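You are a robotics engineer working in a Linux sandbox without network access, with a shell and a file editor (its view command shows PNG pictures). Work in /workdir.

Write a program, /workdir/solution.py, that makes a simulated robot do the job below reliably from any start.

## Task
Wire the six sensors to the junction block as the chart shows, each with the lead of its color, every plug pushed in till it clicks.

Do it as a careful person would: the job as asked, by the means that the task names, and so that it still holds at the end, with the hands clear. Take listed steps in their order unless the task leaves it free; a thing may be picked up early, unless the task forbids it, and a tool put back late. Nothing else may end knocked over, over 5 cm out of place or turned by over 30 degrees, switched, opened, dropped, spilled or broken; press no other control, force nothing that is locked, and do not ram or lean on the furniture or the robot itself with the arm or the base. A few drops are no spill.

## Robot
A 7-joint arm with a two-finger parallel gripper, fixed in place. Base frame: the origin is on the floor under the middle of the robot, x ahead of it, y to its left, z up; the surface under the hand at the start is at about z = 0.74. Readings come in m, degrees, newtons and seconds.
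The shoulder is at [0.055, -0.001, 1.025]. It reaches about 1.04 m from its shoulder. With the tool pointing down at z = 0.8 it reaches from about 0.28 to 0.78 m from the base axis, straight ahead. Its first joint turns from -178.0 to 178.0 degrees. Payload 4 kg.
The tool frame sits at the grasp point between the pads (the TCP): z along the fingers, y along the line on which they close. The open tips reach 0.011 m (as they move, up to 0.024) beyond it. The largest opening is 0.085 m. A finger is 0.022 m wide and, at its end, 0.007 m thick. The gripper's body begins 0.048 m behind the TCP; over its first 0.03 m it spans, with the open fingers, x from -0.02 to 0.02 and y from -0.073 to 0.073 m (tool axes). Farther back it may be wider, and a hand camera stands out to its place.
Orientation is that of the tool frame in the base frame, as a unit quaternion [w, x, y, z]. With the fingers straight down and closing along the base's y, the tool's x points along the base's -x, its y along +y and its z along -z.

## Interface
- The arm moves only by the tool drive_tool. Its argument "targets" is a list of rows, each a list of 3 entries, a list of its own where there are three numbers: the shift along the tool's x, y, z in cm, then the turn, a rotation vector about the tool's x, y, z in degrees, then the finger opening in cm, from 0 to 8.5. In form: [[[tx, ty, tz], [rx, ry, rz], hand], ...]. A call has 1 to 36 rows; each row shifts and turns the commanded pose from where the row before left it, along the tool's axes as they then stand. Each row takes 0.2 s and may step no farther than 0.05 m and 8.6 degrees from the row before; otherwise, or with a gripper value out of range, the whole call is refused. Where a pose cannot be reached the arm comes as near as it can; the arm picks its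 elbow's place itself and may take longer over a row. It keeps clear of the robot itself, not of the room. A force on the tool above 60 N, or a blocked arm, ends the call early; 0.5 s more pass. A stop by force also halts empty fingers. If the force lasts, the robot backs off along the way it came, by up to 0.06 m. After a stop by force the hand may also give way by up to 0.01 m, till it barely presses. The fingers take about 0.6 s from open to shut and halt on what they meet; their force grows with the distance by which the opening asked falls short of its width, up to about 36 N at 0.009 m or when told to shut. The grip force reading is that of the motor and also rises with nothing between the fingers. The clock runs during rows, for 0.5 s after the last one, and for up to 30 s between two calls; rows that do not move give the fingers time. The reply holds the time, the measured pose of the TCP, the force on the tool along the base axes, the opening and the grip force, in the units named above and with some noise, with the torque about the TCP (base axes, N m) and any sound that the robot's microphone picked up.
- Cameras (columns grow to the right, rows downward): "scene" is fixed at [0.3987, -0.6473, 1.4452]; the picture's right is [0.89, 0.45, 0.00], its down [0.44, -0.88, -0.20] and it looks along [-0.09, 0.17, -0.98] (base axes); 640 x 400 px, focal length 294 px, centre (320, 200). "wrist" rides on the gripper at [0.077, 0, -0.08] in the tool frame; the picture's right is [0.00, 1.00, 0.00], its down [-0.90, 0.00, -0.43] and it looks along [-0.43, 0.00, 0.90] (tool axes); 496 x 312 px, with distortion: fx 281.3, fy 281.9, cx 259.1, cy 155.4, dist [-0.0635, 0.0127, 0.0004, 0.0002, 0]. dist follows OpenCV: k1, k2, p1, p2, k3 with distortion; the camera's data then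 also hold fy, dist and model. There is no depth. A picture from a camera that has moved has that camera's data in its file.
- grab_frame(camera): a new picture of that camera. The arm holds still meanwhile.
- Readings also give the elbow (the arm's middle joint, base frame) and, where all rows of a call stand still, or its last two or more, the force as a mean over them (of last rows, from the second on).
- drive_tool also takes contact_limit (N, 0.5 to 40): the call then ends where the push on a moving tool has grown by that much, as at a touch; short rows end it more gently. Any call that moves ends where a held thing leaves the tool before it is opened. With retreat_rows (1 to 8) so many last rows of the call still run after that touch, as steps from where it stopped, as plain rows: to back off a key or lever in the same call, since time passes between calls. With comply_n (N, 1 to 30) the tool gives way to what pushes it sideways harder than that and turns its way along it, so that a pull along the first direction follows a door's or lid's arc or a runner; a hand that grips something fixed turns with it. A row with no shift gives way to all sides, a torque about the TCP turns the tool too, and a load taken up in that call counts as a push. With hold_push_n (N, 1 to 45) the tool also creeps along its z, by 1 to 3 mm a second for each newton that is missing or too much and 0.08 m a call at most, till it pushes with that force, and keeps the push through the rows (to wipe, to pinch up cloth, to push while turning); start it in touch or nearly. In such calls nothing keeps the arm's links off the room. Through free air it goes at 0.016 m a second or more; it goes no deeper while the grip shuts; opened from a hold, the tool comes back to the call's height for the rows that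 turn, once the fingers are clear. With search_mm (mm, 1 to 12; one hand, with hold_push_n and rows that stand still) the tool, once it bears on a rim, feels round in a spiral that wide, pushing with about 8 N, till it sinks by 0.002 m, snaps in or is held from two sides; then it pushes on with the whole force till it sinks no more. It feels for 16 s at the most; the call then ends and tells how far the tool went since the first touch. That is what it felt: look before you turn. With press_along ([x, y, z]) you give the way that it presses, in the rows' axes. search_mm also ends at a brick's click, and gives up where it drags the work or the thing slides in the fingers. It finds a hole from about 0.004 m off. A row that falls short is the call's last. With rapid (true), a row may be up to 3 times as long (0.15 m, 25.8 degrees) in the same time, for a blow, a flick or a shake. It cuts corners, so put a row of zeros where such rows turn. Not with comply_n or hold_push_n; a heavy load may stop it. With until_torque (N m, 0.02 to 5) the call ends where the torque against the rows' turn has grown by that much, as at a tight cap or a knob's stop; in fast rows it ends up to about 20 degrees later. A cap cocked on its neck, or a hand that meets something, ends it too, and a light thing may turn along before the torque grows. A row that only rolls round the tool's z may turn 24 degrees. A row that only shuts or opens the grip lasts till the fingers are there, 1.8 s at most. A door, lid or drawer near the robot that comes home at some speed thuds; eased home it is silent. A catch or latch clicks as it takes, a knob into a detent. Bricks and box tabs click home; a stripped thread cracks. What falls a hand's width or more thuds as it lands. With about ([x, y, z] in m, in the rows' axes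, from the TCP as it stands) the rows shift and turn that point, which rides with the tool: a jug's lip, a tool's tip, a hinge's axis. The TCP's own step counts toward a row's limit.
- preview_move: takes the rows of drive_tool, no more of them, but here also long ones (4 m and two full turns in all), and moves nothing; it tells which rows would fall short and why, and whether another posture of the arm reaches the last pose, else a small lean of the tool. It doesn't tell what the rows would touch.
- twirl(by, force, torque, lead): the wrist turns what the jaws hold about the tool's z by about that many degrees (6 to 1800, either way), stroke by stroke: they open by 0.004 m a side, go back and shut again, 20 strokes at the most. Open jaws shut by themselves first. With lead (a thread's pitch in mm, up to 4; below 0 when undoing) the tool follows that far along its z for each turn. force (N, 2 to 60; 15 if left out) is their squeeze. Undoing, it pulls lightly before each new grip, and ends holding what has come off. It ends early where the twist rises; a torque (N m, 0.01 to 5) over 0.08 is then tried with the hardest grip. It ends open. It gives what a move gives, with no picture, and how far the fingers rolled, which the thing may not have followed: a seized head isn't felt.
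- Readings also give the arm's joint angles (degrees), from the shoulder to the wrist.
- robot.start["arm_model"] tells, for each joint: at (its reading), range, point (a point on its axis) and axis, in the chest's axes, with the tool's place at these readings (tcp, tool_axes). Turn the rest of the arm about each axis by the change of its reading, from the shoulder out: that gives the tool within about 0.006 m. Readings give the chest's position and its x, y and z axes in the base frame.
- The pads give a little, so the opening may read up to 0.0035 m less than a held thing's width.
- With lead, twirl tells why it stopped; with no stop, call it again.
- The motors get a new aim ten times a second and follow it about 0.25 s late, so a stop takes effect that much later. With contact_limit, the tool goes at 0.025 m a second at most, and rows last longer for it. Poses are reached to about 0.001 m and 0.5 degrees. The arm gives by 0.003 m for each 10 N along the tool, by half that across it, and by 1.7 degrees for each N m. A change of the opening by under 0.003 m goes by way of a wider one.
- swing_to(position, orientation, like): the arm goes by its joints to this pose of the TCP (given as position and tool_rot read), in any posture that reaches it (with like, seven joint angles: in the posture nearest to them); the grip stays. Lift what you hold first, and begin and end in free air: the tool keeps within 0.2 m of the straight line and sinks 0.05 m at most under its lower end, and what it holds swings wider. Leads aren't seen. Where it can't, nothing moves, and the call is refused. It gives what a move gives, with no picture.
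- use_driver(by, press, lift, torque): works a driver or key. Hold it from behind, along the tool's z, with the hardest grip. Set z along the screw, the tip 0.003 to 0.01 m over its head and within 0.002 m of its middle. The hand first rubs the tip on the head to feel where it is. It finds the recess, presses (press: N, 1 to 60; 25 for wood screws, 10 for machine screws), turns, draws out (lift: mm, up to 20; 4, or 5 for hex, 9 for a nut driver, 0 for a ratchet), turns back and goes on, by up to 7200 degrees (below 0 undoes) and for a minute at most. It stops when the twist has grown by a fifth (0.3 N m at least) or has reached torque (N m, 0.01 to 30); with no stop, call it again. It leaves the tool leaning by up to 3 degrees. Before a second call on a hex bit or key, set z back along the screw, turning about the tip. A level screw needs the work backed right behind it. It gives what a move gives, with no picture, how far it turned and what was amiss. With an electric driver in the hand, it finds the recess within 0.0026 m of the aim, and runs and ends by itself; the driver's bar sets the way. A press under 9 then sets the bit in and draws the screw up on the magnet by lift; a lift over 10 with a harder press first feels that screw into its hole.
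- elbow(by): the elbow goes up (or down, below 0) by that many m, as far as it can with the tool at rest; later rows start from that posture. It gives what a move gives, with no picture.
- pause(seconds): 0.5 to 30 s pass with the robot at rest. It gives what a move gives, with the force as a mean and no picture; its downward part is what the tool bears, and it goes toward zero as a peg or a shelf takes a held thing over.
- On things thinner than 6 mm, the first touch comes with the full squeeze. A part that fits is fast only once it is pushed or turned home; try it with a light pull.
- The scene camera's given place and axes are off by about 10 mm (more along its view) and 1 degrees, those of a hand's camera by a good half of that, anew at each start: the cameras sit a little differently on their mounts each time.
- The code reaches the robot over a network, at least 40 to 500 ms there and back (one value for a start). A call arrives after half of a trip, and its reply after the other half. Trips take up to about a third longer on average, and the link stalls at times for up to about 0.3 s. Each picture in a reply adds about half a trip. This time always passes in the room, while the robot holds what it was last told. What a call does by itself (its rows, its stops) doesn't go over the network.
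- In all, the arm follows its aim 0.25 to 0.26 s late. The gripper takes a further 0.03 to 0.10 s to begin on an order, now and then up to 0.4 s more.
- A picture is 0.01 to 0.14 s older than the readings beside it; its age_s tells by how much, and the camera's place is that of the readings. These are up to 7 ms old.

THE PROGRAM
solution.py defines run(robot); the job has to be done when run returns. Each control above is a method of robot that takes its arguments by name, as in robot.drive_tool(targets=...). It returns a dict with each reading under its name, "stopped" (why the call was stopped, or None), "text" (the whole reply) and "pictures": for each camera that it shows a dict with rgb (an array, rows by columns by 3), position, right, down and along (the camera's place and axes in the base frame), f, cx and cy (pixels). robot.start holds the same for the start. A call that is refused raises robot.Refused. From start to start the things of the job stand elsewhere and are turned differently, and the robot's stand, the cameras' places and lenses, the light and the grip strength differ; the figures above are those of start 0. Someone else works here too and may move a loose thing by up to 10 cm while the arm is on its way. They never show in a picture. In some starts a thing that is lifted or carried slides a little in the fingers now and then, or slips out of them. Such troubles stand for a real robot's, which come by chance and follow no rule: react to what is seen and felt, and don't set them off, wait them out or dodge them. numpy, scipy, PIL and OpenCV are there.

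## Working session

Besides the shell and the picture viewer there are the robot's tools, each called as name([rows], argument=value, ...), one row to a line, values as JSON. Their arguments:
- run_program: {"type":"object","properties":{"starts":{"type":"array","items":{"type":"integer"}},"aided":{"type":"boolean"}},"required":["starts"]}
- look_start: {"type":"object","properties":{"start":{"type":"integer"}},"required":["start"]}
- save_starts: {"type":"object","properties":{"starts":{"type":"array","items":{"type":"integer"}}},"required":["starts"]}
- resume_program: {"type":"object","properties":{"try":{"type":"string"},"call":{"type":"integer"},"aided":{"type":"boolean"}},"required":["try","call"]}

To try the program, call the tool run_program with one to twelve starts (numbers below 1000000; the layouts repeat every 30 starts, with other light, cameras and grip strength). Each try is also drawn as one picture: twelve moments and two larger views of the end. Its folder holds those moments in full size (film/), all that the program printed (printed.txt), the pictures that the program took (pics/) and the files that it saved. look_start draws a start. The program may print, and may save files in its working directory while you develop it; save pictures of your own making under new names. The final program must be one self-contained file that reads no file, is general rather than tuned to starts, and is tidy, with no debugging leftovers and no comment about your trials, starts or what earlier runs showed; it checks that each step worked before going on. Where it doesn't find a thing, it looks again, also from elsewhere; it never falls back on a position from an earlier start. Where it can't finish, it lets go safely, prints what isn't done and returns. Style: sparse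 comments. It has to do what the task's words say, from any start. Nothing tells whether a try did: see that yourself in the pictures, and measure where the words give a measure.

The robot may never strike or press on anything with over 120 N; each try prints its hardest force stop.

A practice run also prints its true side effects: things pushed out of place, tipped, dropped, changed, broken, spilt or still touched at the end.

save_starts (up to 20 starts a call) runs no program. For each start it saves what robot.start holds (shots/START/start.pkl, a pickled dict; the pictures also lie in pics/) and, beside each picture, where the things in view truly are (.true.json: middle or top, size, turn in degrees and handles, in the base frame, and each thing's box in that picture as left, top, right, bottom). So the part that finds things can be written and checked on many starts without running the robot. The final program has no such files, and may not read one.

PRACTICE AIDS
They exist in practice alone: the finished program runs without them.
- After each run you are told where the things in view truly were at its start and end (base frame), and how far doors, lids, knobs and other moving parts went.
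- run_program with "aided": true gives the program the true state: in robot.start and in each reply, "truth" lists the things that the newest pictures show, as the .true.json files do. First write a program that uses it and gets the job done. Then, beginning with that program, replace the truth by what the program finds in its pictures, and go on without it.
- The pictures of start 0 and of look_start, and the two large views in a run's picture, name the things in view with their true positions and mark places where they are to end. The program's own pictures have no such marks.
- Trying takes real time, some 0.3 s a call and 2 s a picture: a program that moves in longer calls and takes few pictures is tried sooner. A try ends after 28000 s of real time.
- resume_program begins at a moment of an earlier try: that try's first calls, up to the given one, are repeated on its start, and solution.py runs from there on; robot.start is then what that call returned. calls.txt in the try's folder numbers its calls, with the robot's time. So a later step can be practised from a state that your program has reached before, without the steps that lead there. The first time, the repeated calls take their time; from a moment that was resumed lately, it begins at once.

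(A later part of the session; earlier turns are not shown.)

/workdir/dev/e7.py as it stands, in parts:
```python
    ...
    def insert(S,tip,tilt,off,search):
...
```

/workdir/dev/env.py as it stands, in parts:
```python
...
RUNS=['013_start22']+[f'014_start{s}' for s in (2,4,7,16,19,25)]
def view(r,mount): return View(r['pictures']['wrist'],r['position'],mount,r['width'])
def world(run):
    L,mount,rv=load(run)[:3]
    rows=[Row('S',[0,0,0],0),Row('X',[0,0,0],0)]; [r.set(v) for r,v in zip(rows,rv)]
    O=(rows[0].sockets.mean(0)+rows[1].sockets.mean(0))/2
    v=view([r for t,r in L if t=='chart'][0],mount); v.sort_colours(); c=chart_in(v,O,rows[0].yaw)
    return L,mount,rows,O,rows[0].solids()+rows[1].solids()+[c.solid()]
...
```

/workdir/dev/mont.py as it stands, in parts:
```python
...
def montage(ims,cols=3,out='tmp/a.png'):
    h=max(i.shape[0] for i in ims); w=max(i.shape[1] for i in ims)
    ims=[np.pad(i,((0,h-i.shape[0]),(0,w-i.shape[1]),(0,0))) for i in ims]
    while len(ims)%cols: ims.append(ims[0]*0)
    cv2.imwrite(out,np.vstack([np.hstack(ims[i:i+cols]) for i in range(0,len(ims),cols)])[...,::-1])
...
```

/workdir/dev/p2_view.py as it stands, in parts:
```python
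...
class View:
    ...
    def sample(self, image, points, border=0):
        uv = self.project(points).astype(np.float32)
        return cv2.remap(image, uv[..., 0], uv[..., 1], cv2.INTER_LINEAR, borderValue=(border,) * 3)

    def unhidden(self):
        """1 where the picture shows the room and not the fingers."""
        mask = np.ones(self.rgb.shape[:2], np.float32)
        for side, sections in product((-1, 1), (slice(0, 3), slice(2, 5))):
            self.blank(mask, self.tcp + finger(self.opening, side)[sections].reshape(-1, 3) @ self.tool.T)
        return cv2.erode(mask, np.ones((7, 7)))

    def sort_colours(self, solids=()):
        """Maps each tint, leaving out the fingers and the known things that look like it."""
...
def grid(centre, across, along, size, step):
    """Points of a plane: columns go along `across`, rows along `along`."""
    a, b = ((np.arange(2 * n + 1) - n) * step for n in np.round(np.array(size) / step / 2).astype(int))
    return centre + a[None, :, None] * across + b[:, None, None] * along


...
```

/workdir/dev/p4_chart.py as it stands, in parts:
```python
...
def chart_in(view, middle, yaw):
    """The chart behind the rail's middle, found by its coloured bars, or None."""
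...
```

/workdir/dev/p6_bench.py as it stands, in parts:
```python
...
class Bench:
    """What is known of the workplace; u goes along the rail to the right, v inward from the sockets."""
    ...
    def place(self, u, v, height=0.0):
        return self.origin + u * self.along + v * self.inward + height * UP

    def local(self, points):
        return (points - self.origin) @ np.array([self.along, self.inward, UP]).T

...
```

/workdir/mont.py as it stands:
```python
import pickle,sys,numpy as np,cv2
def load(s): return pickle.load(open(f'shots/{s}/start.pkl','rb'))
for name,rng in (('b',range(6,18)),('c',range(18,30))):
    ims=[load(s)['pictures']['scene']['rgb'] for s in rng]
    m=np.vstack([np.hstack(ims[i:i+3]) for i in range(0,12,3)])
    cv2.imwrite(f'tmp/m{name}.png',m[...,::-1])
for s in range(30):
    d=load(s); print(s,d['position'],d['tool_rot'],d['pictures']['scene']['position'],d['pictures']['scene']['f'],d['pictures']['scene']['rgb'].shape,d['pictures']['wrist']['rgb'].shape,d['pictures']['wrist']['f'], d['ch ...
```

```bash
cd /workdir; cat dev/p5_plug.py dev/p6_bench.py; cat dev/wrap.py dev/x_short.py dev/x_lay.py; cat dev/mkfast.py; cat dev/lg.py dev/sub.py
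```

```text
# ------------------------------------------------------------------- plugs

PLUG_HALF = 0.0075     # half the side of its square body
PLUG_TIP = 0.035       # from the middle of the body
SEATED = 0.0244        # from the middle of the body to the socket's face
SIDE, TOP, SLEEVE, NOSE = 1, 2, 3, 4


class Plug:
    """centre is the middle of its body, axis points toward its tip."""

    def __init__(self, colour, centre, axis, above=UP):
        self.colour, self.centre, self.axis = colour, np.array(centre, float), unit(axis)
        self.aside = unit(np.cross(above, self.axis))
        self.above = np.cross(self.axis, self.aside)
        self.body = self.nose = self.fit = 0.0   # how plainly it was seen
        self.crowded = self.covered = False

    def at(self, points):
        return self.centre + np.asarray(points, float) @ np.array([self.axis, self.aside, self.above])

    def moved(self, along=0.0, aside=0.0, above=0.0, yaw=0.0, pitch=0.0):
        axis = self.axis + np.tan(yaw) * self.aside + np.tan(pitch) * self.above
        return Plug(self.colour, self.at([along, aside, above]), axis, self.above)

    def carried(self, shift, R):
        return Plug(self.colour, shift + R @ self.centre, R @ self.axis, R @ self.above)

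    def solid(self):
        corners = list(product((-0.028, SEATED), (-0.0085, 0.0085), (-0.0085, 0.0085)))
        return Solid(self.at(corners), (*COLOURS, "black"))

    def inspect(self, view):
        """Notes whether other things lie where the fingers go, or across its back."""
        rest = np.ones_like(view.clear["table"])
        view.blank(rest, self.at(list(product((-0.03, 0.036), (-0.009, 0.009), (-0.008, 0.009)))))
        foreign = sum(ramp(view.maps[name], 0.3, 0.7) for name in COLOURS if name != self.colour)
        beside = [(s, side * t, -0.003) for s in np.linspace(-0.013, 0.013, 14) for side in (-1, 1) for t in np.linspace(0.009, 0.021, 7)]
        back = [(s, t, PLUG_HALF) for s in np.linspace(-0.011, 0.011, 12) for t in (-0.004, 0, 0.004)]
        self.crowded = view.sample((foreign + ramp(view.maps[self.colour], 0.3, 0.7)) * rest, self.at([beside])).mean() > 0.025
        self.covered = view.sample(foreign, self.at([back])).mean() > 0.15
        return self


def plug_parts():
    """Convex parts of a plug, as (kind, corners)."""
    def tube(*rings):
        return np.array([(s, r * np.cos(a), r * np.sin(a)) for s, r in rings for a in np.arange(12) * np.pi / 6])

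    edge = PLUG_HALF - 0.0015
    outline = [(y * a, z * b) for y, z in ((PLUG_HALF, edge), (edge, PLUG_HALF)) for a in (-1, 1) for b in (-1, 1)]
    return [(TOP, tube((-0.026, 0.0033), (-0.012, 0.005))),
            (SIDE, np.array([(s, y, z) for s in (-0.012, 0.0122) for y, z in outline])),
            (TOP, np.array(list(product((-0.012, 0.0122), (-0.007, 0.007), (PLUG_HALF,))))),
            (SLEEVE, tube((0.0122, 0.007), (0.025, 0.007))),
            (NOSE, tube((0.025, 0.00425), (PLUG_TIP, 0.00425)))]


PLUG_PARTS = plug_parts()


class Outline:
    """Compares a plug's outline with the piece of a picture around its expected place."""

    def __init__(self, view, plug, room=0.012):
        self.view = view
        corners = view.project(plug.at(list(product((-0.026 - room, PLUG_TIP + room), *[(-0.008 - room, 0.008 + room)] * 2))))
        pixel = np.linalg.norm(plug.centre - view.position) / view.focal[0]
        self.zoom, self.corner = pixel / 0.0004, corners.min(0)
        size = np.clip((corners.max(0) - self.corner) * self.zoom, 8, 400).astype(int)
        shift = np.array([[1 / self.zoom, 0, self.corner[0]], [0, 1 / self.zoom, self.corner[1]]])

        def cut(image):
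            return cv2.warpAffine(image, shift, tuple(size.tolist()), flags=cv2.INTER_LINEAR | cv2.WARP_INVERSE_MAP)

        self.clear, self.clear_black = cut(view.clear[plug.colour]), cut(view.clear["black"])
        self.colour, self.black = cut(view.maps[plug.colour]), cut(view.maps["black"])
        own, strict = self.colour - 0.5 * self.clear, plug.colour != "white"
        self.worth = np.stack([0 * own, own if strict else 0.3 * (own + 0.3 * self.clear), own,
                               0.5 * strict * (0.3 * self.clear - self.colour),
                               1.5 * (self.black - 0.5 * self.clear_black)]).reshape(5, -1)
        self.index = np.arange(self.worth.shape[1])

    def draw(self, plug):
        labels = np.zeros(self.colour.shape, np.uint8)
        level = (self.view.position - plug.centre) @ plug.axis
        for kind, corners in sorted(PLUG_PARTS, key=lambda part: -abs(np.clip(level, *part[1][[0, -1], 0]) - level)):
            uv = (self.view.project(plug.at(corners)) - self.corner) * self.zoom
            cv2.fillConvexPoly(labels, cv2.convexHull(np.round(16 * uv).astype(np.int32)), kind, shift=4)
        return labels

    def score(self, plug):
        return self.worth[self.draw(plug).ravel(), self.index].sum() / 1500

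    def rate(self, plug):
        labels = self.draw(plug)
        plug.body, sleeve, plug.nose = (float(image[labels == kind].sum() / max((labels == kind).sum(), 1)) for image, kind
                                        in ((self.colour, TOP), (self.colour, SLEEVE), (self.black, NOSE)))
        if plug.colour != "white":
            plug.body -= max(0.0, 1.5 * sleeve - 0.3)
        return plug


def fit_plug(plug, views, steps, leeway=None):
    """The plug moved, in the ways that steps names, to where the views show it."""
    outlines = [Outline(view, plug) for view in views]

    def score(x):
        by = dict(zip(steps, x))
        moved = plug.moved(**by)
        return sum(o.score(moved) for o in outlines) - sum(0.01 * (by[k] / size) ** 2 for k, size in (leeway or {}).items())

    x, value = climb(score, list(steps.values()))
    fitted = outlines[-1].rate(plug.moved(**dict(zip(steps, x))))
    fitted.fit = value
    return fitted


FLAT = dict(along=0.002, aside=0.002, yaw=0.1)


def plugs_in(view, colour, near, size, z=TABLE_Z + PLUG_HALF):
    """The plugs of a colour within a square, taken to lie level at height z; the plainest first."""
    points = grid(np.array([*near[:2], z]), np.eye(3)[0], np.eye(3)[1], (size, size), 0.0015)
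    mass = cv2.GaussianBlur(view.sample(view.maps[colour], points + PLUG_HALF * UP), (0, 0), 2.7)
    tops = np.argwhere((mass > 0.58) & (mass == ndimage.maximum_filter(mass, 9)))
    coloured = [(list(product((-9, -3, 3, 9), (-4.5, 0, 4.5), (7.5,))), 1.0), (list(product((-8, 0, 8), (-14, 14), (0,))), -0.5),
                ([(-18, 0, 4)], 0.3), ([(18, -3, 6), (18, 3, 6)], -0.3 * (colour != "white"))]
    black = [(list(product((27, 30), (-1.5, 1.5), (3,))), 0.8), ([(41, 0, 0), (30, -10, 0), (30, 10, 0)], -0.4)]
    guesses = [Plug(colour, along * heading(yaw), heading(yaw))
               for yaw in rad(np.arange(0, 360, 8)) for along in (-0.008, -0.004, 0, 0.004, 0.008)]
    probes = [(view.maps[name], np.array([guess.at(0.001 * np.array(spots)) for guess in guesses]), weight)
              for name, groups in ((colour, coloured), ("black", black)) for spots, weight in groups]
    rough = []
    for place in points[tuple(tops.T)]:
        scores = sum(weight * view.sample(image, spots + place).mean(1) for image, spots, weight in probes)
        best = guesses[scores.argmax()]
        rough.append((scores.max(), Plug(colour, best.centre + place, best.axis)))
    found = []
    for score, plug in sorted(rough, key=lambda item: -item[0])[:20]:
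        ring = plug.at([[(s, t, 0) for s in np.linspace(-0.02, 0.045, 12) for t in (-0.022, -0.015, 0.015, 0.022)]])
        on_table = view.sample(view.maps["table"], ring).sum() > 0.3 * view.sample(view.clear["table"], ring).sum()
        if score > 1.05 and on_table and all(np.linalg.norm(plug.centre - other.centre) > 0.013 for other in found):
            plug = fit_plug(plug, [view], FLAT)
            if plug.body > 0.55 and plug.nose > 0.3 and all(np.linalg.norm(plug.centre - other.centre) > 0.012 for other in found):
                found.append(plug)
    return found


def locate(first, second, views):
    """The plug that two views show at these places, or None if they can't be the same one."""
    rays = [unit(plug.centre - view.position) for plug, view in zip((first, second), views)]
    heights = TABLE_Z + PLUG_HALF + np.arange(0, 0.09, 0.001)
    a, b = (view.position + np.outer((heights - view.position[2]) / ray[2], ray) for view, ray in zip(views, rays))
    gaps = np.linalg.norm(a - b, axis=1)
    k = np.argmin(gaps + 0.05 * (heights - heights[0]))
    if gaps[k] > 0.005 or first.axis @ second.axis < 0.9:
        return None
    flat = fit_plug(Plug(second.colour, b[0], second.axis * [1, 1, 0]), views, FLAT)
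    free = fit_plug(Plug(second.colour, b[k], second.axis), views, dict(FLAT, above=0.002, pitch=0.1),
                    dict(above=0.01, pitch=0.15))
    raised = free.centre[2] - heights[0] > 0.0015 + 0.012 * abs(free.axis[2])
    return free if raised and free.fit > flat.fit + 0.04 else flat


# ------------------------------------------------------------------- bench

class Bench:
    """What is known of the workplace; u goes along the rail to the right, v inward from the sockets."""

    CELL, SIZE = 0.00125, (1.6, 1.0)

    def __init__(self, rows, chart):
        self.rows, self.chart = {row.kind: row for row in rows}, chart
        self.origin = np.array([*np.mean([row.sockets for row in rows], (0, 1))[:2], TABLE_Z])
        self.along = unit((rows[1].centre - rows[0].centre) * [1, 1, 0])
        self.inward = np.cross(UP, self.along)
        self.yaw = bearing(self.inward)
        self.seated = {}   # (colour, row's kind): plug
        self.loose = []
        self.cells = grid(self.place(0, 0.1, 0.004), self.along, self.inward, self.SIZE, self.CELL)
        self.layers = {name: np.zeros(self.cells.shape[:2], np.float32) for name in (*COLOURS, "table")}
        self.trust = np.zeros(self.cells.shape[:2], np.float32)

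    def place(self, u, v, height=0.0):
        return self.origin + u * self.along + v * self.inward + height * UP

    def local(self, points):
        return (points - self.origin) @ np.array([self.along, self.inward, UP]).T

    def fixtures(self):
        return [solid for row in self.rows.values() for solid in row.solids()] + ([self.chart.solid()] if self.chart else [])

    def solids(self):
        return self.fixtures() + [plug.solid() for plug in self.seated.values()]

    def ends_done(self, colour):
        return [kind for kind in self.rows if (colour, kind) in self.seated]

    def record(self, views, colours):
        """Enters views from above in the map and in the list of loose plugs."""
        self.trust -= 1
        found = []
        for view in views:
            rays = self.cells - view.position
            trust = 1 - 0.9 * rays[..., 2] / np.linalg.norm(rays, axis=2)
            better = (trust > self.trust) & (view.sample(view.clear["table"], self.cells) > 0.99)
            self.trust[better] = trust[better]
            for name, layer in self.layers.items():
                layer[better] = view.sample(view.maps[name], self.cells)[better]
            below, size = view.on_level(view.centre, TABLE_Z), 2.2 * (view.position[2] - TABLE_Z)
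            for plug in (plug for colour in colours for plug in plugs_in(view, colour, below, size)):
                if (abs(self.local(plug.centre)[:2] - [0, 0.1]) < np.array(self.SIZE) / 2).all():
                    found.append((np.linalg.norm(plug.centre - view.position), plug.inspect(view)))
        unseen = [plug for plug in self.loose if plug.colour in colours
                  and not any(view.shows(plug.at([(-0.025, 0, 0), (0.04, 0, 0)])) for view in views)]
        self.loose = []
        for plug in [plug for _, plug in sorted(found, key=lambda item: item[0])] + unseen:
            if all(np.linalg.norm(plug.centre - other.centre) > 0.012 for other in self.loose):
                self.loose.append(plug)

    def read(self, image, points):
        cells = (self.local(points)[..., :2] - [0, 0.1] + np.array(self.SIZE) / 2) / self.CELL
        return ndimage.map_coordinates(image, [cells[..., 1], cells[..., 0]], order=1)

    def pieces(self, colour):
        """The cells of each stretch of a lead that shows on the table."""
        labels, count = ndimage.label(self.layers[colour] > 0.25, np.ones((3, 3)))
        pieces = []
        for k, window in enumerate(ndimage.find_objects(labels), 1):
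            cells = np.argwhere(labels[window] == k) + [window[0].start, window[1].start]
            if 30 < len(cells) < 5000 and self.layers[colour][tuple(cells.T)].max() > 0.75:
                ring = np.clip(cells[::4, None] + [(-8, 0), (8, 0), (0, -8), (0, 8)], 0, np.array(labels.shape) - 1)
                if self.layers["table"][ring[..., 0], ring[..., 1]].mean() > 0.2:
                    pieces.append(cells)
        return pieces

    def covered_by(self, colour, others):
        """How often other leads cross over this one."""
        above = ndimage.maximum_filter(sum((self.layers[other] for other in others), 0 * self.trust), 3)
        count = 0
        for a, b in combinations(self.pieces(colour), 2):
            gaps, nearest = cKDTree(a).query(b)
            line = np.linspace(a[nearest[gaps.argmin()]], b[gaps.argmin()], 9)[2:-2]
            count += gaps.min() * self.CELL < 0.035 and ndimage.map_coordinates(above, line.T, order=1).mean() > 0.3
        return count

    def spots(self, colour):
        """Places on the table, and how little room each offers once this lead is lifted."""
        own = ndimage.maximum_filter(self.layers[colour], 7)
        leads = np.clip(sum(self.layers[other] for other in COLOURS if other != colour), 0, 1)
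        void = ndimage.minimum_filter(np.clip(1 - self.layers["table"] - leads - own, 0, 1), 13)
        clutter = cv2.GaussianBlur(ramp(leads, 0.3, 0.7), (0, 0), 20) + 3 * cv2.GaussianBlur(void, (0, 0), 28)
        clutter += 1.5 * cv2.GaussianBlur(void * (self.local(self.cells)[..., 1] < -0.12), (0, 0), 56)
        points = grid(self.place(0, 0), self.along, self.inward, (1.08, 0.4), 0.02).reshape(-1, 3)
        room = np.min([solid.distance(points + 0.03 * UP) for solid in self.solids()], 0)
        return points, self.read(clutter, points) + 4 * np.maximum(0.09 - room, 0)


# ======== development logging
import pickle, time, functools, traceback
LOG = dict(views=[], lines=[], maps=[])
def _say(job, *a):
    line = '%6.1f ' % job.arm.reply.get('time_s', 0) + ' '.join(str(x) for x in a)
    LOG['lines'].append(line)
def _L(job, p): return job.bench.local(np.asarray(p)).round(3).tolist()
def _P(job, p): return '%s%s y%d p%d b%.2f n%.2f%s%s' % (p.colour, _L(job, p.centre), np.degrees(wrap(bearing(p.axis) - job.bench.yaw)), np.degrees(np.arcsin(p.axis[2])), p.body, p.nose, ' crowded' * bool(p.crowded), ' covered' * bool(p.covered))
def _H(h): return 'c%s pitch%.1f yaw%.1f' % ((h.centre * 1000).round(1).tolist(), np.degrees(np.arcsin(h.axis[2])), np.degrees(np.arcsin(h.axis[1])))
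def _G(job, g): return '%s flip%d tilt%d roll%d op%.3f cost%.1f %s' % (_P(job, g.plug), g.style[1], round(np.degrees(g.style[2])), round(np.degrees(g.style[3])), g.opening, g.cost, 'direct' if g.direct else 'INDIRECT')
EVENTS = []
def _hook(cls, name, before=None, after=None):
    f = getattr(cls, name)
    @functools.wraps(f)
    def g(self, *a, **k):
        if before: before(self, *a, **k)
        try:
            r = f(self, *a, **k)
        except Trouble as t:
            if not hasattr(t, 'said'):
                t.said = 1
                _say(self, '!! TROUBLE in', name, t, '|', self.arm.reply.get('stopped'), '| w', self.arm.width, _L(self, self.arm.position) if self.bench else '', self.arm.reply['text'][-150:] if 'reach' in self.arm.reply['text'] else '')
                EVENTS.append('%d:%s:%s' % (self.arm.reply.get('time_s', 0), name, t))
            raise
        if after: after(self, r, *a, **k)
        return r
    setattr(cls, name, g)
_grab = Hand.look
def _look(self, solids=None):
    import inspect
    v = _grab(self, solids)
    tag = '/'.join(f.function for f in inspect.stack()[1:5] if f.function not in ('g', '<listcomp>', 'look_at'))
    LOG['views'].append((tag, self.arm.reply['time_s'], dict(rgb=cv2.imencode('.jpg', v.rgb, [1, 97, cv2.IMWRITE_JPEG_SAMPLING_FACTOR, cv2.IMWRITE_JPEG_SAMPLING_FACTOR_444])[1], **{k: x for k, x in v.__dict__.items() if k not in ('maps', 'clear', 'rgb')}),
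                         self.held and self.held.__dict__, list(self.bench.seated) if self.bench else []))
    _say(self, '   view', len(LOG['views']) - 1, tag, np.degrees(self.arm.joints).round().astype(int).tolist())
    return v
Hand.look = _look
_hook(Job, 'prepare', after=lambda s, r: (_say(s, 'prepared', s.wiring, s.mount.round(4)), LOG.update(mount=s.mount, rows=[r.values for r in s.bench.rows.values()], chart=(s.bench.chart.foot, s.bench.chart.yaw), wiring=s.wiring)))
_hook(Job, 'measure_rows', after=lambda s, r, a: r or EVENTS.append('survey failed'))
_hook(Job, 'scan', after=lambda s, r, *a: _say(s, 'scan', '; '.join(_P(s, p) for p in s.bench.loose)))
_hook(Job, 'wire', before=lambda s, g: _say(s, 'WIRE', _G(s, g), s.bench.ends_done(g.plug.colour)))
_hook(Job, 'sight', after=lambda s, r, g: _say(s, ' sight', _P(s, r)))
_hook(Job, 'take', before=lambda s, g: _say(s, ' take', _G(s, g)), after=lambda s, r, g: _say(s, ' took', s.arm.width, _H(s.held), 'off', ((s.arm.position - g.p) * 1000).round(1)))
_hook(Job, 'hang_and_lay', before=lambda s, p, *a: _say(s, ' land', _L(s, p)))
_hook(Job, 'refit_held', after=lambda s, r: _say(s, ' refit', _H(s.held), s.arm.width))
def _pushed(s, r, kind):
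    _say(s, ' pushed', r, s.arm.sounds, 'off', (1000 * (s.bench.local(s.arm.position) - s.bench.local(s.before(s.held, kind, SEATED - PLUG_TIP)[0]))).round(1))
    if not r or not s.arm.sounds: EVENTS.append('%d:push %s %s' % (s.arm.reply['time_s'], r, s.arm.sounds))
_hook(Job, 'push_home', after=_pushed)
_hook(Job, 'set_down', after=lambda s, r, *a: (_say(s, ' set down', _L(s, r)), EVENTS.append('%d:setdown' % s.arm.reply['time_s'])))
_hook(Job, 'search', before=lambda s, c: (_say(s, 'SEARCH', c), EVENTS.append('%d:search %s' % (s.arm.reply['time_s'], c))))
_hook(Job, 'drag', before=lambda s, c: (_say(s, 'DRAG', c), EVENTS.append('%d:drag %s' % (s.arm.reply['time_s'], c))))
_hook(Job, 'doubtful', after=lambda s, r: (_say(s, 'doubtful', r), r and EVENTS.append('doubt %s' % r)))
for _n in ('travel', 'carry', 'plug_in', 'close_on', 'way_to', 'draw_out'): _hook(Job, _n)
class Abort(Exception): pass
LIMITS = [1700, 7]
_drive = Arm.drive
def _drv(self, rows, rest=0, **o):
    if self.reply.get('time_s', 0) > LIMITS[0] or sum(e.count(':') > 1 for e in EVENTS) > LIMITS[1]: raise Abort()
    r = _drive(self, rows, rest, **o)
    if not r or 'hold_push_n' in o or self.reply.get('heard'):
        LOG['lines'].append('%6.1f      drive %s stop=%s heard=%s F=%s w=%s j=%s %s' % (self.reply['time_s'], {k: v for k, v in o.items() if k != 'press_along'}, self.reply['stopped'], self.reply.get('heard'), self.force.tolist(), self.width, self.reply['joint angles'] if not r and not o else '', self.reply.get('the tool went since the first touch', '')))
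    return r
Arm.drive = _drv
_carry = Job.carry
def _car(self, stops, guard=10.0, step=0.02):
    _carry(self, stops, guard, step)
    if 'truth' in self.robot.start and self.held and not guard:
        r = self.robot.grab_frame(camera='scene')
        _say(self, '   hang', _L(self, self.arm.position), [(_L(self, t['centre']), t['tilt']) for t in r['truth'] if t['name'] == self.held.colour + ' plug'])
Job.carry = _car
_run = run
def run(robot):
    t0 = time.process_time()
    try:
        _run(robot)
    except Abort:
        print('ABORTED')
    except Exception:
        print(traceback.format_exc()[-900:])
    print('cpu %.0f views %d' % (time.process_time() - t0, len(LOG['views'])), LOG['lines'][-1][:7], EVENTS)
    open('log.txt', 'w').write('\n'.join(LOG['lines']))
    pickle.dump(LOG, open('log.pkl', 'wb'))
LIMITS[:] = [400, 3]
def _work(self):
    self.prepare(); b, arm = self.bench, self.arm
    colour, side = {2: ('white', 1), 7: ('blue', -1), 16: ('orange', 1), 25: ('yellow', 1)}[self.key]
    self.scan(STATIONS[side]); g = self.choose([colour]); self.take(self.plan(self.sight(g), [g.style])); lean = g.style[2]
    twin = [p for p in b.loose if p.colour == colour and p is not g.plug][0]
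    twin = -np.sign((twin.centre - g.plug.centre) @ g.plug.aside)
    def free():
        r = self.robot.grab_frame(camera='scene')
        T = [t for t in r['truth'] if t['name'] == colour + ' plug' and t['centre'][2] < 0.8]
        return ' '.join('(%.2f %.2f %d)' % (*(np.array(_L(self, t['centre']))[:2] * [side, 1]), int(side * np.degrees(wrap(b.yaw - rad(t['yaw'] + 90))))) for t in T) or '?'
    arm.shift(0.2 * UP)
    def P(u, v, h, pitch, yaw=0): return b.place(side * u, v, h), tool_axes(b.yaw + side * rad(yaw), lean + rad(pitch))
    def go(stops, step=0.02):
        try: _carry(self, stops, None, step)
        except Trouble: print('short')
    for side in (side, -side):
        go([P(0.35, 0, 0.56, 45)], 0.03)
        for var in 'ABC':
            out = []
            for us, u0 in ((0.09, 0.42), (0.17, 0.42), (0.25, 0.47)):
                v0, yaw, pitch, low = {'A': (0.01, 0, 45, 0.36), 'B': (0.0, 35, 40, 0.3), 'C': (-0.02, 0, 20, 0.36)}[var]
                go([P(u0 - 0.06, v0, 0.5, pitch, yaw)], 0.04); go([P(u0, v0, 0.53, pitch, yaw)], 0.012)
                arm.drive([], rest=3)
                go([P(u0 - (0.05 if var != 'A' else 0), v0 - 0.02 * (var == 'B'), low, pitch, yaw)], 0.012)
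                go([P(us + 0.08, -0.08, 0.2, 0, yaw / 2), P(us, -0.065, 0.128, 0)])
                out.append(free())
            print('twin outward' if twin == side else 'twin inward ', var, *out)
Job.work = _work
Job.let_go = lambda s: None
import pickle,sys,glob,numpy as np
out={}
for f in sorted(glob.glob('runs/*/log.pkl')):
    if int(f[5:8])<19: continue
    s=int(f.split('start')[1].split('/')[0])
    if s>=30: continue
    G=pickle.load(open(f,'rb'))
    if 'rows' not in G: continue
    st=pickle.load(open(f'shots/{s}/start.pkl','rb'))
    out[s]=(np.round(st['pictures']['scene']['position'],4).tolist(),[r.tolist() for r in G['rows']],(G['chart'][0].tolist(),float(G['chart'][1])),G['mount'].tolist(),G['wiring'])
open('dev/x_fast.py','w').write('''
KNOWN = %r
def _prepare(self):
    key = min(KNOWN, key=lambda s: np.linalg.norm(np.array(KNOWN[s][0]) - self.robot.start['pictures']['scene']['position']))
    _, values, chart, mount, self.wiring = KNOWN[key]; self.key = key
    rows = [Row('S', [0, 0, 0], 0), Row('X', [0, 0, 0], 0)]
    [r.set(np.array(v)) for r, v in zip(rows, values)]
    self.bench, self.mount = Bench(rows, Chart(*chart)), np.array(mount)
    LOG.update(mount=self.mount, rows=[r.values for r in rows], chart=(self.bench.chart.foot, self.bench.chart.yaw), wiring=self.wiring)
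    self.rise(TABLE_Z + 0.42)
Job.prepare = _prepare
'''%out); print(list(out))
from env import *
def loadlog(run):
    G=pickle.load(open(f'runs/{run}/log.pkl','rb'))
    rows=[Row('S',[0,0,0],0),Row('X',[0,0,0],0)]; [r.set(v) for r,v in zip(rows,G['rows'])]
    G['bench']=Bench(rows,Chart(*G['chart'])); return G
def getview(G,i,solids=None):
    tag,t,d,held,seated=G['views'][i][:5]; v=View.__new__(View); v.__dict__.update(d); v.rgb=cv2.imdecode(d['rgb'],1)
    B=G['bench']; B.seated={}
    for c,k in seated:
        row=B.rows[k]; B.seated[c,k]=Plug(c,row.sockets[G['wiring'][c][k=='X']]-SEATED*row.inward,row.inward)
    v.sort_colours(B.solids() if solids is None else solids)
    h=None
    if held: h=Plug.__new__(Plug); h.__dict__.update(held)
    return v,h
if __name__=='__main__':
    G=pickle.load(open(f'runs/{sys.argv[1]}/log.pkl','rb')); ims=[]
    idx=[i for i,x in enumerate(G['views']) if sys.argv[2] in x[0]][:12] if not sys.argv[2].isdigit() else map(int,sys.argv[2:])
    for i in idx:
        im=cv2.imdecode(G['views'][i][2]['rgb'],1); cv2.putText(im,'%d %s'%(i,G['views'][i][0][:14]),(5,16),0,0.5,(255,0,255),2); ims.append(im)
    montage(ims,min(3,len(ims)))
def sub(f,*pairs):
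    s=open(f'/workdir/dev/{f}').read()
    for a,b in zip(pairs[::2],pairs[1::2]):
        if isinstance(a,tuple):
            i=s.index(a[0]); j=s.index(a[1],i+1) if a[1] else len(s); s=s[:i]+b+s[j:]
        else:
            assert s.count(a)==1,(f,a,s.count(a)); s=s.replace(a,b)
    open(f'/workdir/dev/{f}','w').write(s)
```

View /workdir/runs/021_start2/film.png

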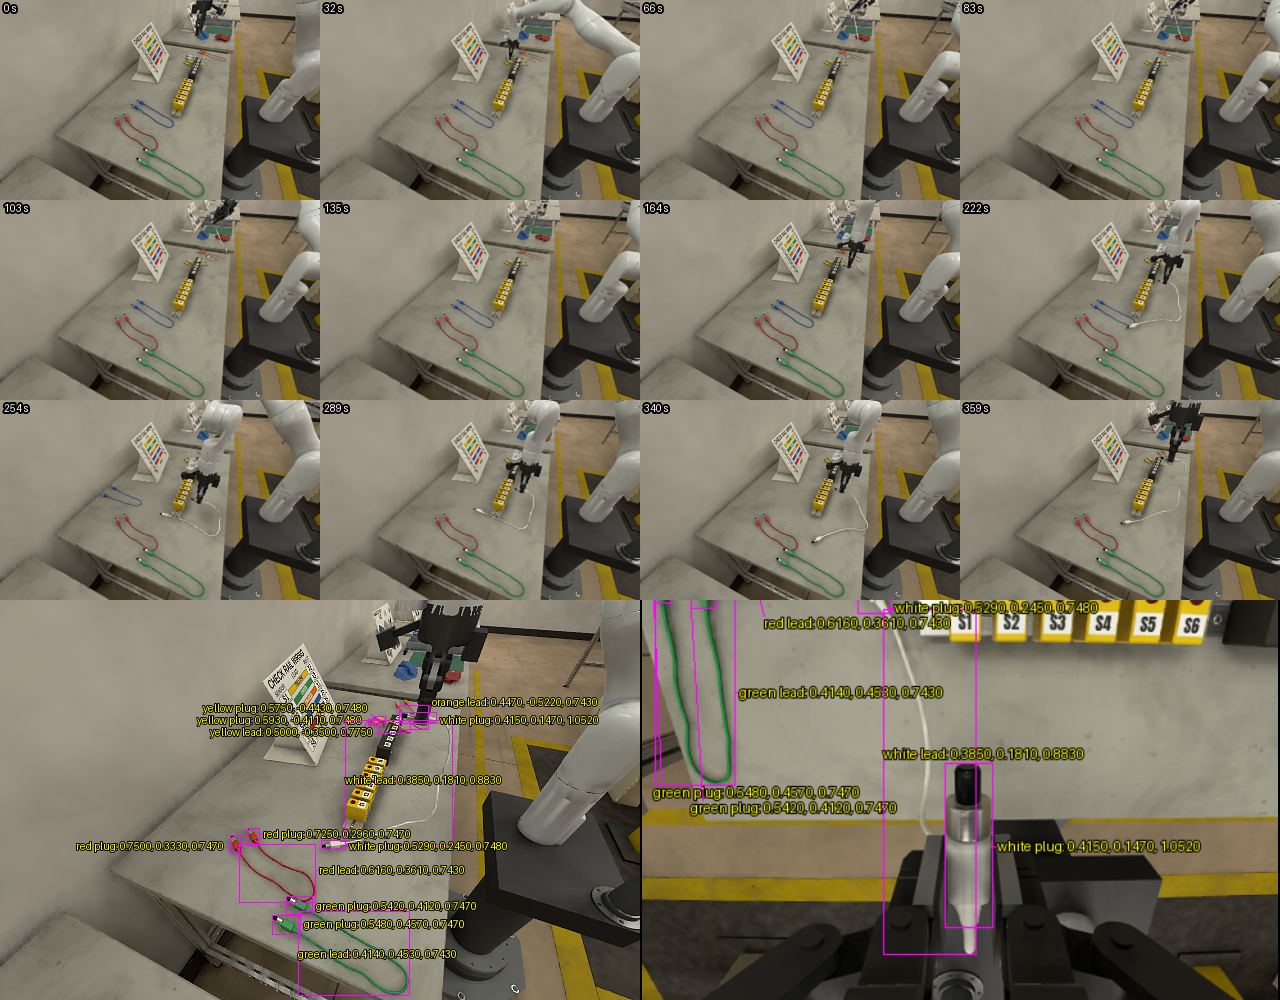

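```bash
cd /workdir; ls runs/021_start2 runs/021_start2/pics | head -60; grep -v '   view' runs/021_start2/log.txt | grep -v -e ' scan ' -e '^chest' | cut -c1-200 | tail -30; cat dev/env.py dev/mont.py
```

```text
runs/021_start2:
calls.txt
film
film.png
log.pkl
log.txt
pics
printed.txt
solution.py

runs/021_start2/pics:
000_scene.json
000_scene.png
000_wrist.json
000_wrist.png
005_wrist.json
005_wrist.png
008_wrist.json
008_wrist.png
012_wrist.json
012_wrist.png
015_wrist.json
015_wrist.png
033_scene.json
033_scene.png
042_scene.json
042_scene.png
051_scene.json
051_scene.png
060_scene.json
060_scene.png
068_scene.json
068_scene.png
076_scene.json
076_scene.png
083_scene.json
083_scene.png
090_scene.json
090_scene.png
097_scene.json
097_scene.png
107_scene.json
107_scene.png
114_scene.json
114_scene.png
121_scene.json
121_scene.png
128_scene.json
128_scene.png
135_scene.json
135_scene.png
142_scene.json
142_scene.png
149_scene.json
149_scene.png
155_scene.json
155_scene.png
161_scene.json
161_scene.png
  23.6  sight white[0.361, 0.105, 0.007] y7 p0 b0.91 n0.87
  23.6  take white[0.361, 0.105, 0.007] y7 p0 b0.91 n0.87 flip1 tilt0 roll0 op0.026 cost0.0 direct
  32.2  took 0.0149 c[0.5, 0.0, 18.5] pitch0.1 yaw-0.0 off [-0.6  0.2 -0.1]
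 266.0      drive {} stop=None heard=thud F=[0.0, 0.7, -0.7] w=0.0147 j= 
 271.8      drive {} stop=None heard=thud F=[0.9, 0.7, -0.3] w=0.0147 j= 
import glob,pickle,time,sys
sys.path.insert(0,'/workdir/dev')
from mont import *
for f in sorted(glob.glob('/workdir/dev/p[1-8]_*.py')): exec(compile(open(f).read(),f,'exec'))
RUNS=['013_start22']+[f'014_start{s}' for s in (2,4,7,16,19,25)]
def view(r,mount): return View(r['pictures']['wrist'],r['position'],mount,r['width'])
def world(run):
    L,mount,rv=load(run)[:3]
    rows=[Row('S',[0,0,0],0),Row('X',[0,0,0],0)]; [r.set(v) for r,v in zip(rows,rv)]
    O=(rows[0].sockets.mean(0)+rows[1].sockets.mean(0))/2
    v=view([r for t,r in L if t=='chart'][0],mount); v.sort_colours(); c=chart_in(v,O,rows[0].yaw)
    return L,mount,rows,O,rows[0].solids()+rows[1].solids()+[c.solid()]
def drawplug(im,v,p,col=(255,0,255)):
    for k,c in PLUG_PARTS: cv2.polylines(im,[cv2.convexHull(np.round(v.project(p.at(c))).astype(np.int32))],True,col,1)
import pickle,sys,numpy as np,cv2
def load(run): return pickle.load(open(f'runs/{run}/log.pkl','rb'))
def montage(ims,cols=3,out='tmp/a.png'):
    h=max(i.shape[0] for i in ims); w=max(i.shape[1] for i in ims)
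    ims=[np.pad(i,((0,h-i.shape[0]),(0,w-i.shape[1]),(0,0))) for i in ims]
    while len(ims)%cols: ims.append(ims[0]*0)
    cv2.imwrite(out,np.vstack([np.hstack(ims[i:i+cols]) for i in range(0,len(ims),cols)])[...,::-1])
if __name__=='__main__':
    L=load(sys.argv[1])[0]; ims=[]
    for i,(tag,r) in enumerate(L):
        im=r['pictures']['wrist']['rgb'].copy(); cv2.putText(im,f'{i} {tag}',(5,20),0,0.6,(255,0,255),2); ims.append(im)
    if len(sys.argv)>2: ims=[ims[int(i)] for i in sys.argv[2:]]
    montage(ims)
```

```bash
cd /workdir; python3 -c "
import cv2,sys,numpy as np
sys.path.insert(0,'dev')
from mont import montage
ims=[]
for n in (90,97,107,114,121,128):
    im=cv2.imread('runs/021_start2/pics/%03d_scene.png'%n)[40:380,60:500,::-1].copy(); cv2.putText(im,str(n),(5,20),0,0.6,(255,0,255),2); ims.append(im)
montage(ims,3)
"; grep -E '^ *(90|97|107|114|121|128)\b' runs/021_start2/calls.txt | cut -c1-100
```

```text
90 243.9 s drive_tool
97 261.0 s drive_tool
107 292.9 s drive_tool
114 312.1 s drive_tool
121 330.8 s drive_tool
128 351.3 s drive_tool
```

View /workdir/tmp/a.png

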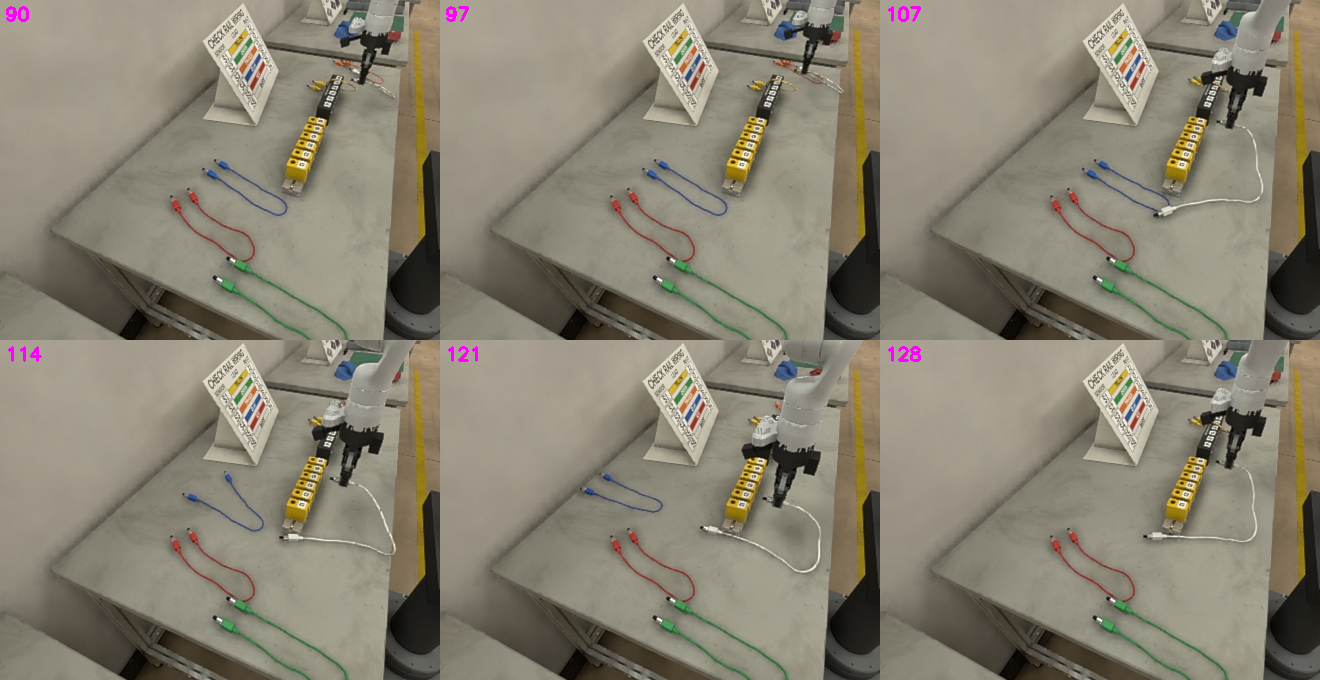

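```bash
cd /workdir; cat dev/t8.py; ls shots; python3 - <<'E'
import json,glob
t=json.load(open(glob.glob('shots/2/pics/*scene.true.json')[0]))
print(str(t)[:1500])
E
```

```text
from env import *
class FR:
    start=pickle.load(open('shots/0/start.pkl','rb'))
for run in RUNS:
    L,mount,rows,O,solids=world(run); t=time.time()
    v=view([r for t,r in L if t=='chart'][0],mount); v.sort_colours(); c=chart_in(v,O,rows[0].yaw)
    B=Bench(rows,c); J=Job(FR); J.bench=B; J.wiring=read_chart(v,c)
    vs=[view(r,mount) for tag,r in L if tag=='side']; [v.sort_colours(solids) for v in vs]; B.record(vs,COLOURS); t1=time.time()
    g=J.choose(list(COLOURS))
    print(run,{c:(len([p for p in B.loose if p.colour==c]),len(B.pieces(c)),int(B.covered_by(c,[o for o in COLOURS if o!=c]))) for c in COLOURS},round(t1-t,1),round(time.time()-t1,1),g.plug.colour)
    for c in COLOURS:
        out=[]
        for p in B.loose:
            if p.colour==c:
                g=J.plan(p); out.append((B.local(p.centre)[:2].round(2).tolist(),'cr'*int(p.crowded)+'cv'*int(p.covered),g and (round(g.cost,1),g.style[1],round(np.degrees(g.style[2])),round(np.degrees(g.style[3])),'D' if g.direct else 'I'))); side=J.side_of(p.centre)
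        l=J.landing(c,side); print('  ',c,str(out).replace('np.float64',''),B.local(l[0])[:2].round(2),round(l[1],2))
0
1
10
11
12
13
14
15
16
17
18
19
2
20
21
22
23
24
25
26
27
28
29
3
4
5
6
7
8
9
{'time_s': 0.0, 'things': [{'name': 'yellow lead', 'centre': [0.484, -0.331, 0.785], 'corners': [[0.544, -0.401, 0.747], [0.555, -0.357, 0.748], [0.445, -0.276, 0.831], [0.421, -0.314, 0.794]], 'top_z': 0.836, 'box': [380, 119, 417, 131]}, {'name': 'yellow plug', 'centre': [0.582, -0.364, 0.747], 'size': [0.015, 0.015, 0.059], 'yaw': -104.0, 'tilt': 90, 'foot_top_z': [0.74, 0.755], 'box': [367, 125, 380, 131]}, {'name': 'yellow plug', 'centre': [0.571, -0.408, 0.748], 'size': [0.015, 0.015, 0.059], 'yaw': -104.0, 'tilt': 90, 'foot_top_z': [0.74, 0.755], 'box': [372, 120, 386, 126]}, {'name': 'green lead', 'centre': [0.414, 0.453, 0.743], 'corners': [[0.514, 0.416, 0.747], [0.52, 0.46, 0.747], [0.328, 0.482, 0.742], [0.32, 0.452, 0.742]], 'top_z': 0.747, 'box': [298, 311, 409, 395]}, {'name': 'green plug', 'centre': [0.548, 0.457, 0.747], 'size': [0.015, 0.015, 0.059], 'yaw': -98.0, 'tilt': 90, 'foot_top_z': [0.74, 0.755], 'box': [272, 315, 300, 334]}, {'name': 'green plug', 'centre': [0.542, 0.412, 0.747], 'size': [0.015, 0.015, 0.059], 'yaw': -98.0, 'tilt': 90, 'foot_top_z': [0.74, 0.755], 'box': [286, 296, 312, 314]}, {'name': 'orange lead', 'centre': [0.384, -0.585, 0.743], 'corners': [[0.473, -0.644, 0.747], [0.49, -0.602, 0.747], [0.306, -0.536, 0.742], [0.3, -0.573, 0.742]], 'top_z': 0.747, 'box': [407, 104, 452, 123]}, {'name': 'orange plug', 'centre': [0.515, -0.612, 0.747], 'size': [0.015, 0.015, 0.059], 'yaw': -111.0, 'tilt': 90, 'foot_top_z': [0.74, 0.755], 'box': 
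```

```bash
cd /workdir; python3 - <<'E'
import json,glob,numpy as np,cv2,sys
sys.path.insert(0,'dev')
from mont import montage
t=json.load(open(glob.glob('shots/2/pics/*scene.true.json')[0]))
print([ (x['name'],x.get('centre'),x.get('yaw'),x.get('size')) for x in t['things'] if 'plug' not in x['name'] and 'lead' not in x['name']][:8])
E
```

```text
[]
```

```bash
cd /workdir; cat > dev/t10.py <<'E'
from env import *
ims=[]
for run in RUNS:
    L,mount,rows,O,solids=world(run)
    v=view([r for t,r in L if t=='chart'][0],mount); v.sort_colours(); c=chart_in(v,O,rows[0].yaw)
    B=Bench(rows,c)
    vs=[view(r,mount) for tag,r in L if tag=='side']
    pts=grid(B.place(0,0.05,0.004),B.along,-B.inward,(1.4,0.7),0.002); im=np.zeros(pts.shape[:2]+(3,),np.uint8); tr=np.zeros(pts.shape[:2])
    for v in vs:
        rays=pts-v.position; t=-rays[...,2]/np.linalg.norm(rays,axis=2); ok=(v.sample(v.unhidden(),pts)>0.99)&(t>tr); tr[ok]=t[ok]; im[ok]=v.sample(v.rgb,pts)[ok]
    for u in np.arange(-0.6,0.61,0.1):
        for w in np.arange(-0.2,0.31,0.1): cv2.circle(im,(int(350+u*500),int(175-(w-0.05)*500)),2 if abs(u)>0.01 and abs(w)>0.01 else 3,(255,0,255),-1)
    b=B.local(np.zeros(3)); cv2.putText(im,run+' base %.2f %.2f'%(b[0],b[1]),(5,16),0,0.5,(255,255,0),1); ims.append(im)
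montage(ims,2)
E
python3 dev/t10.py
```

```text
(no output)
```

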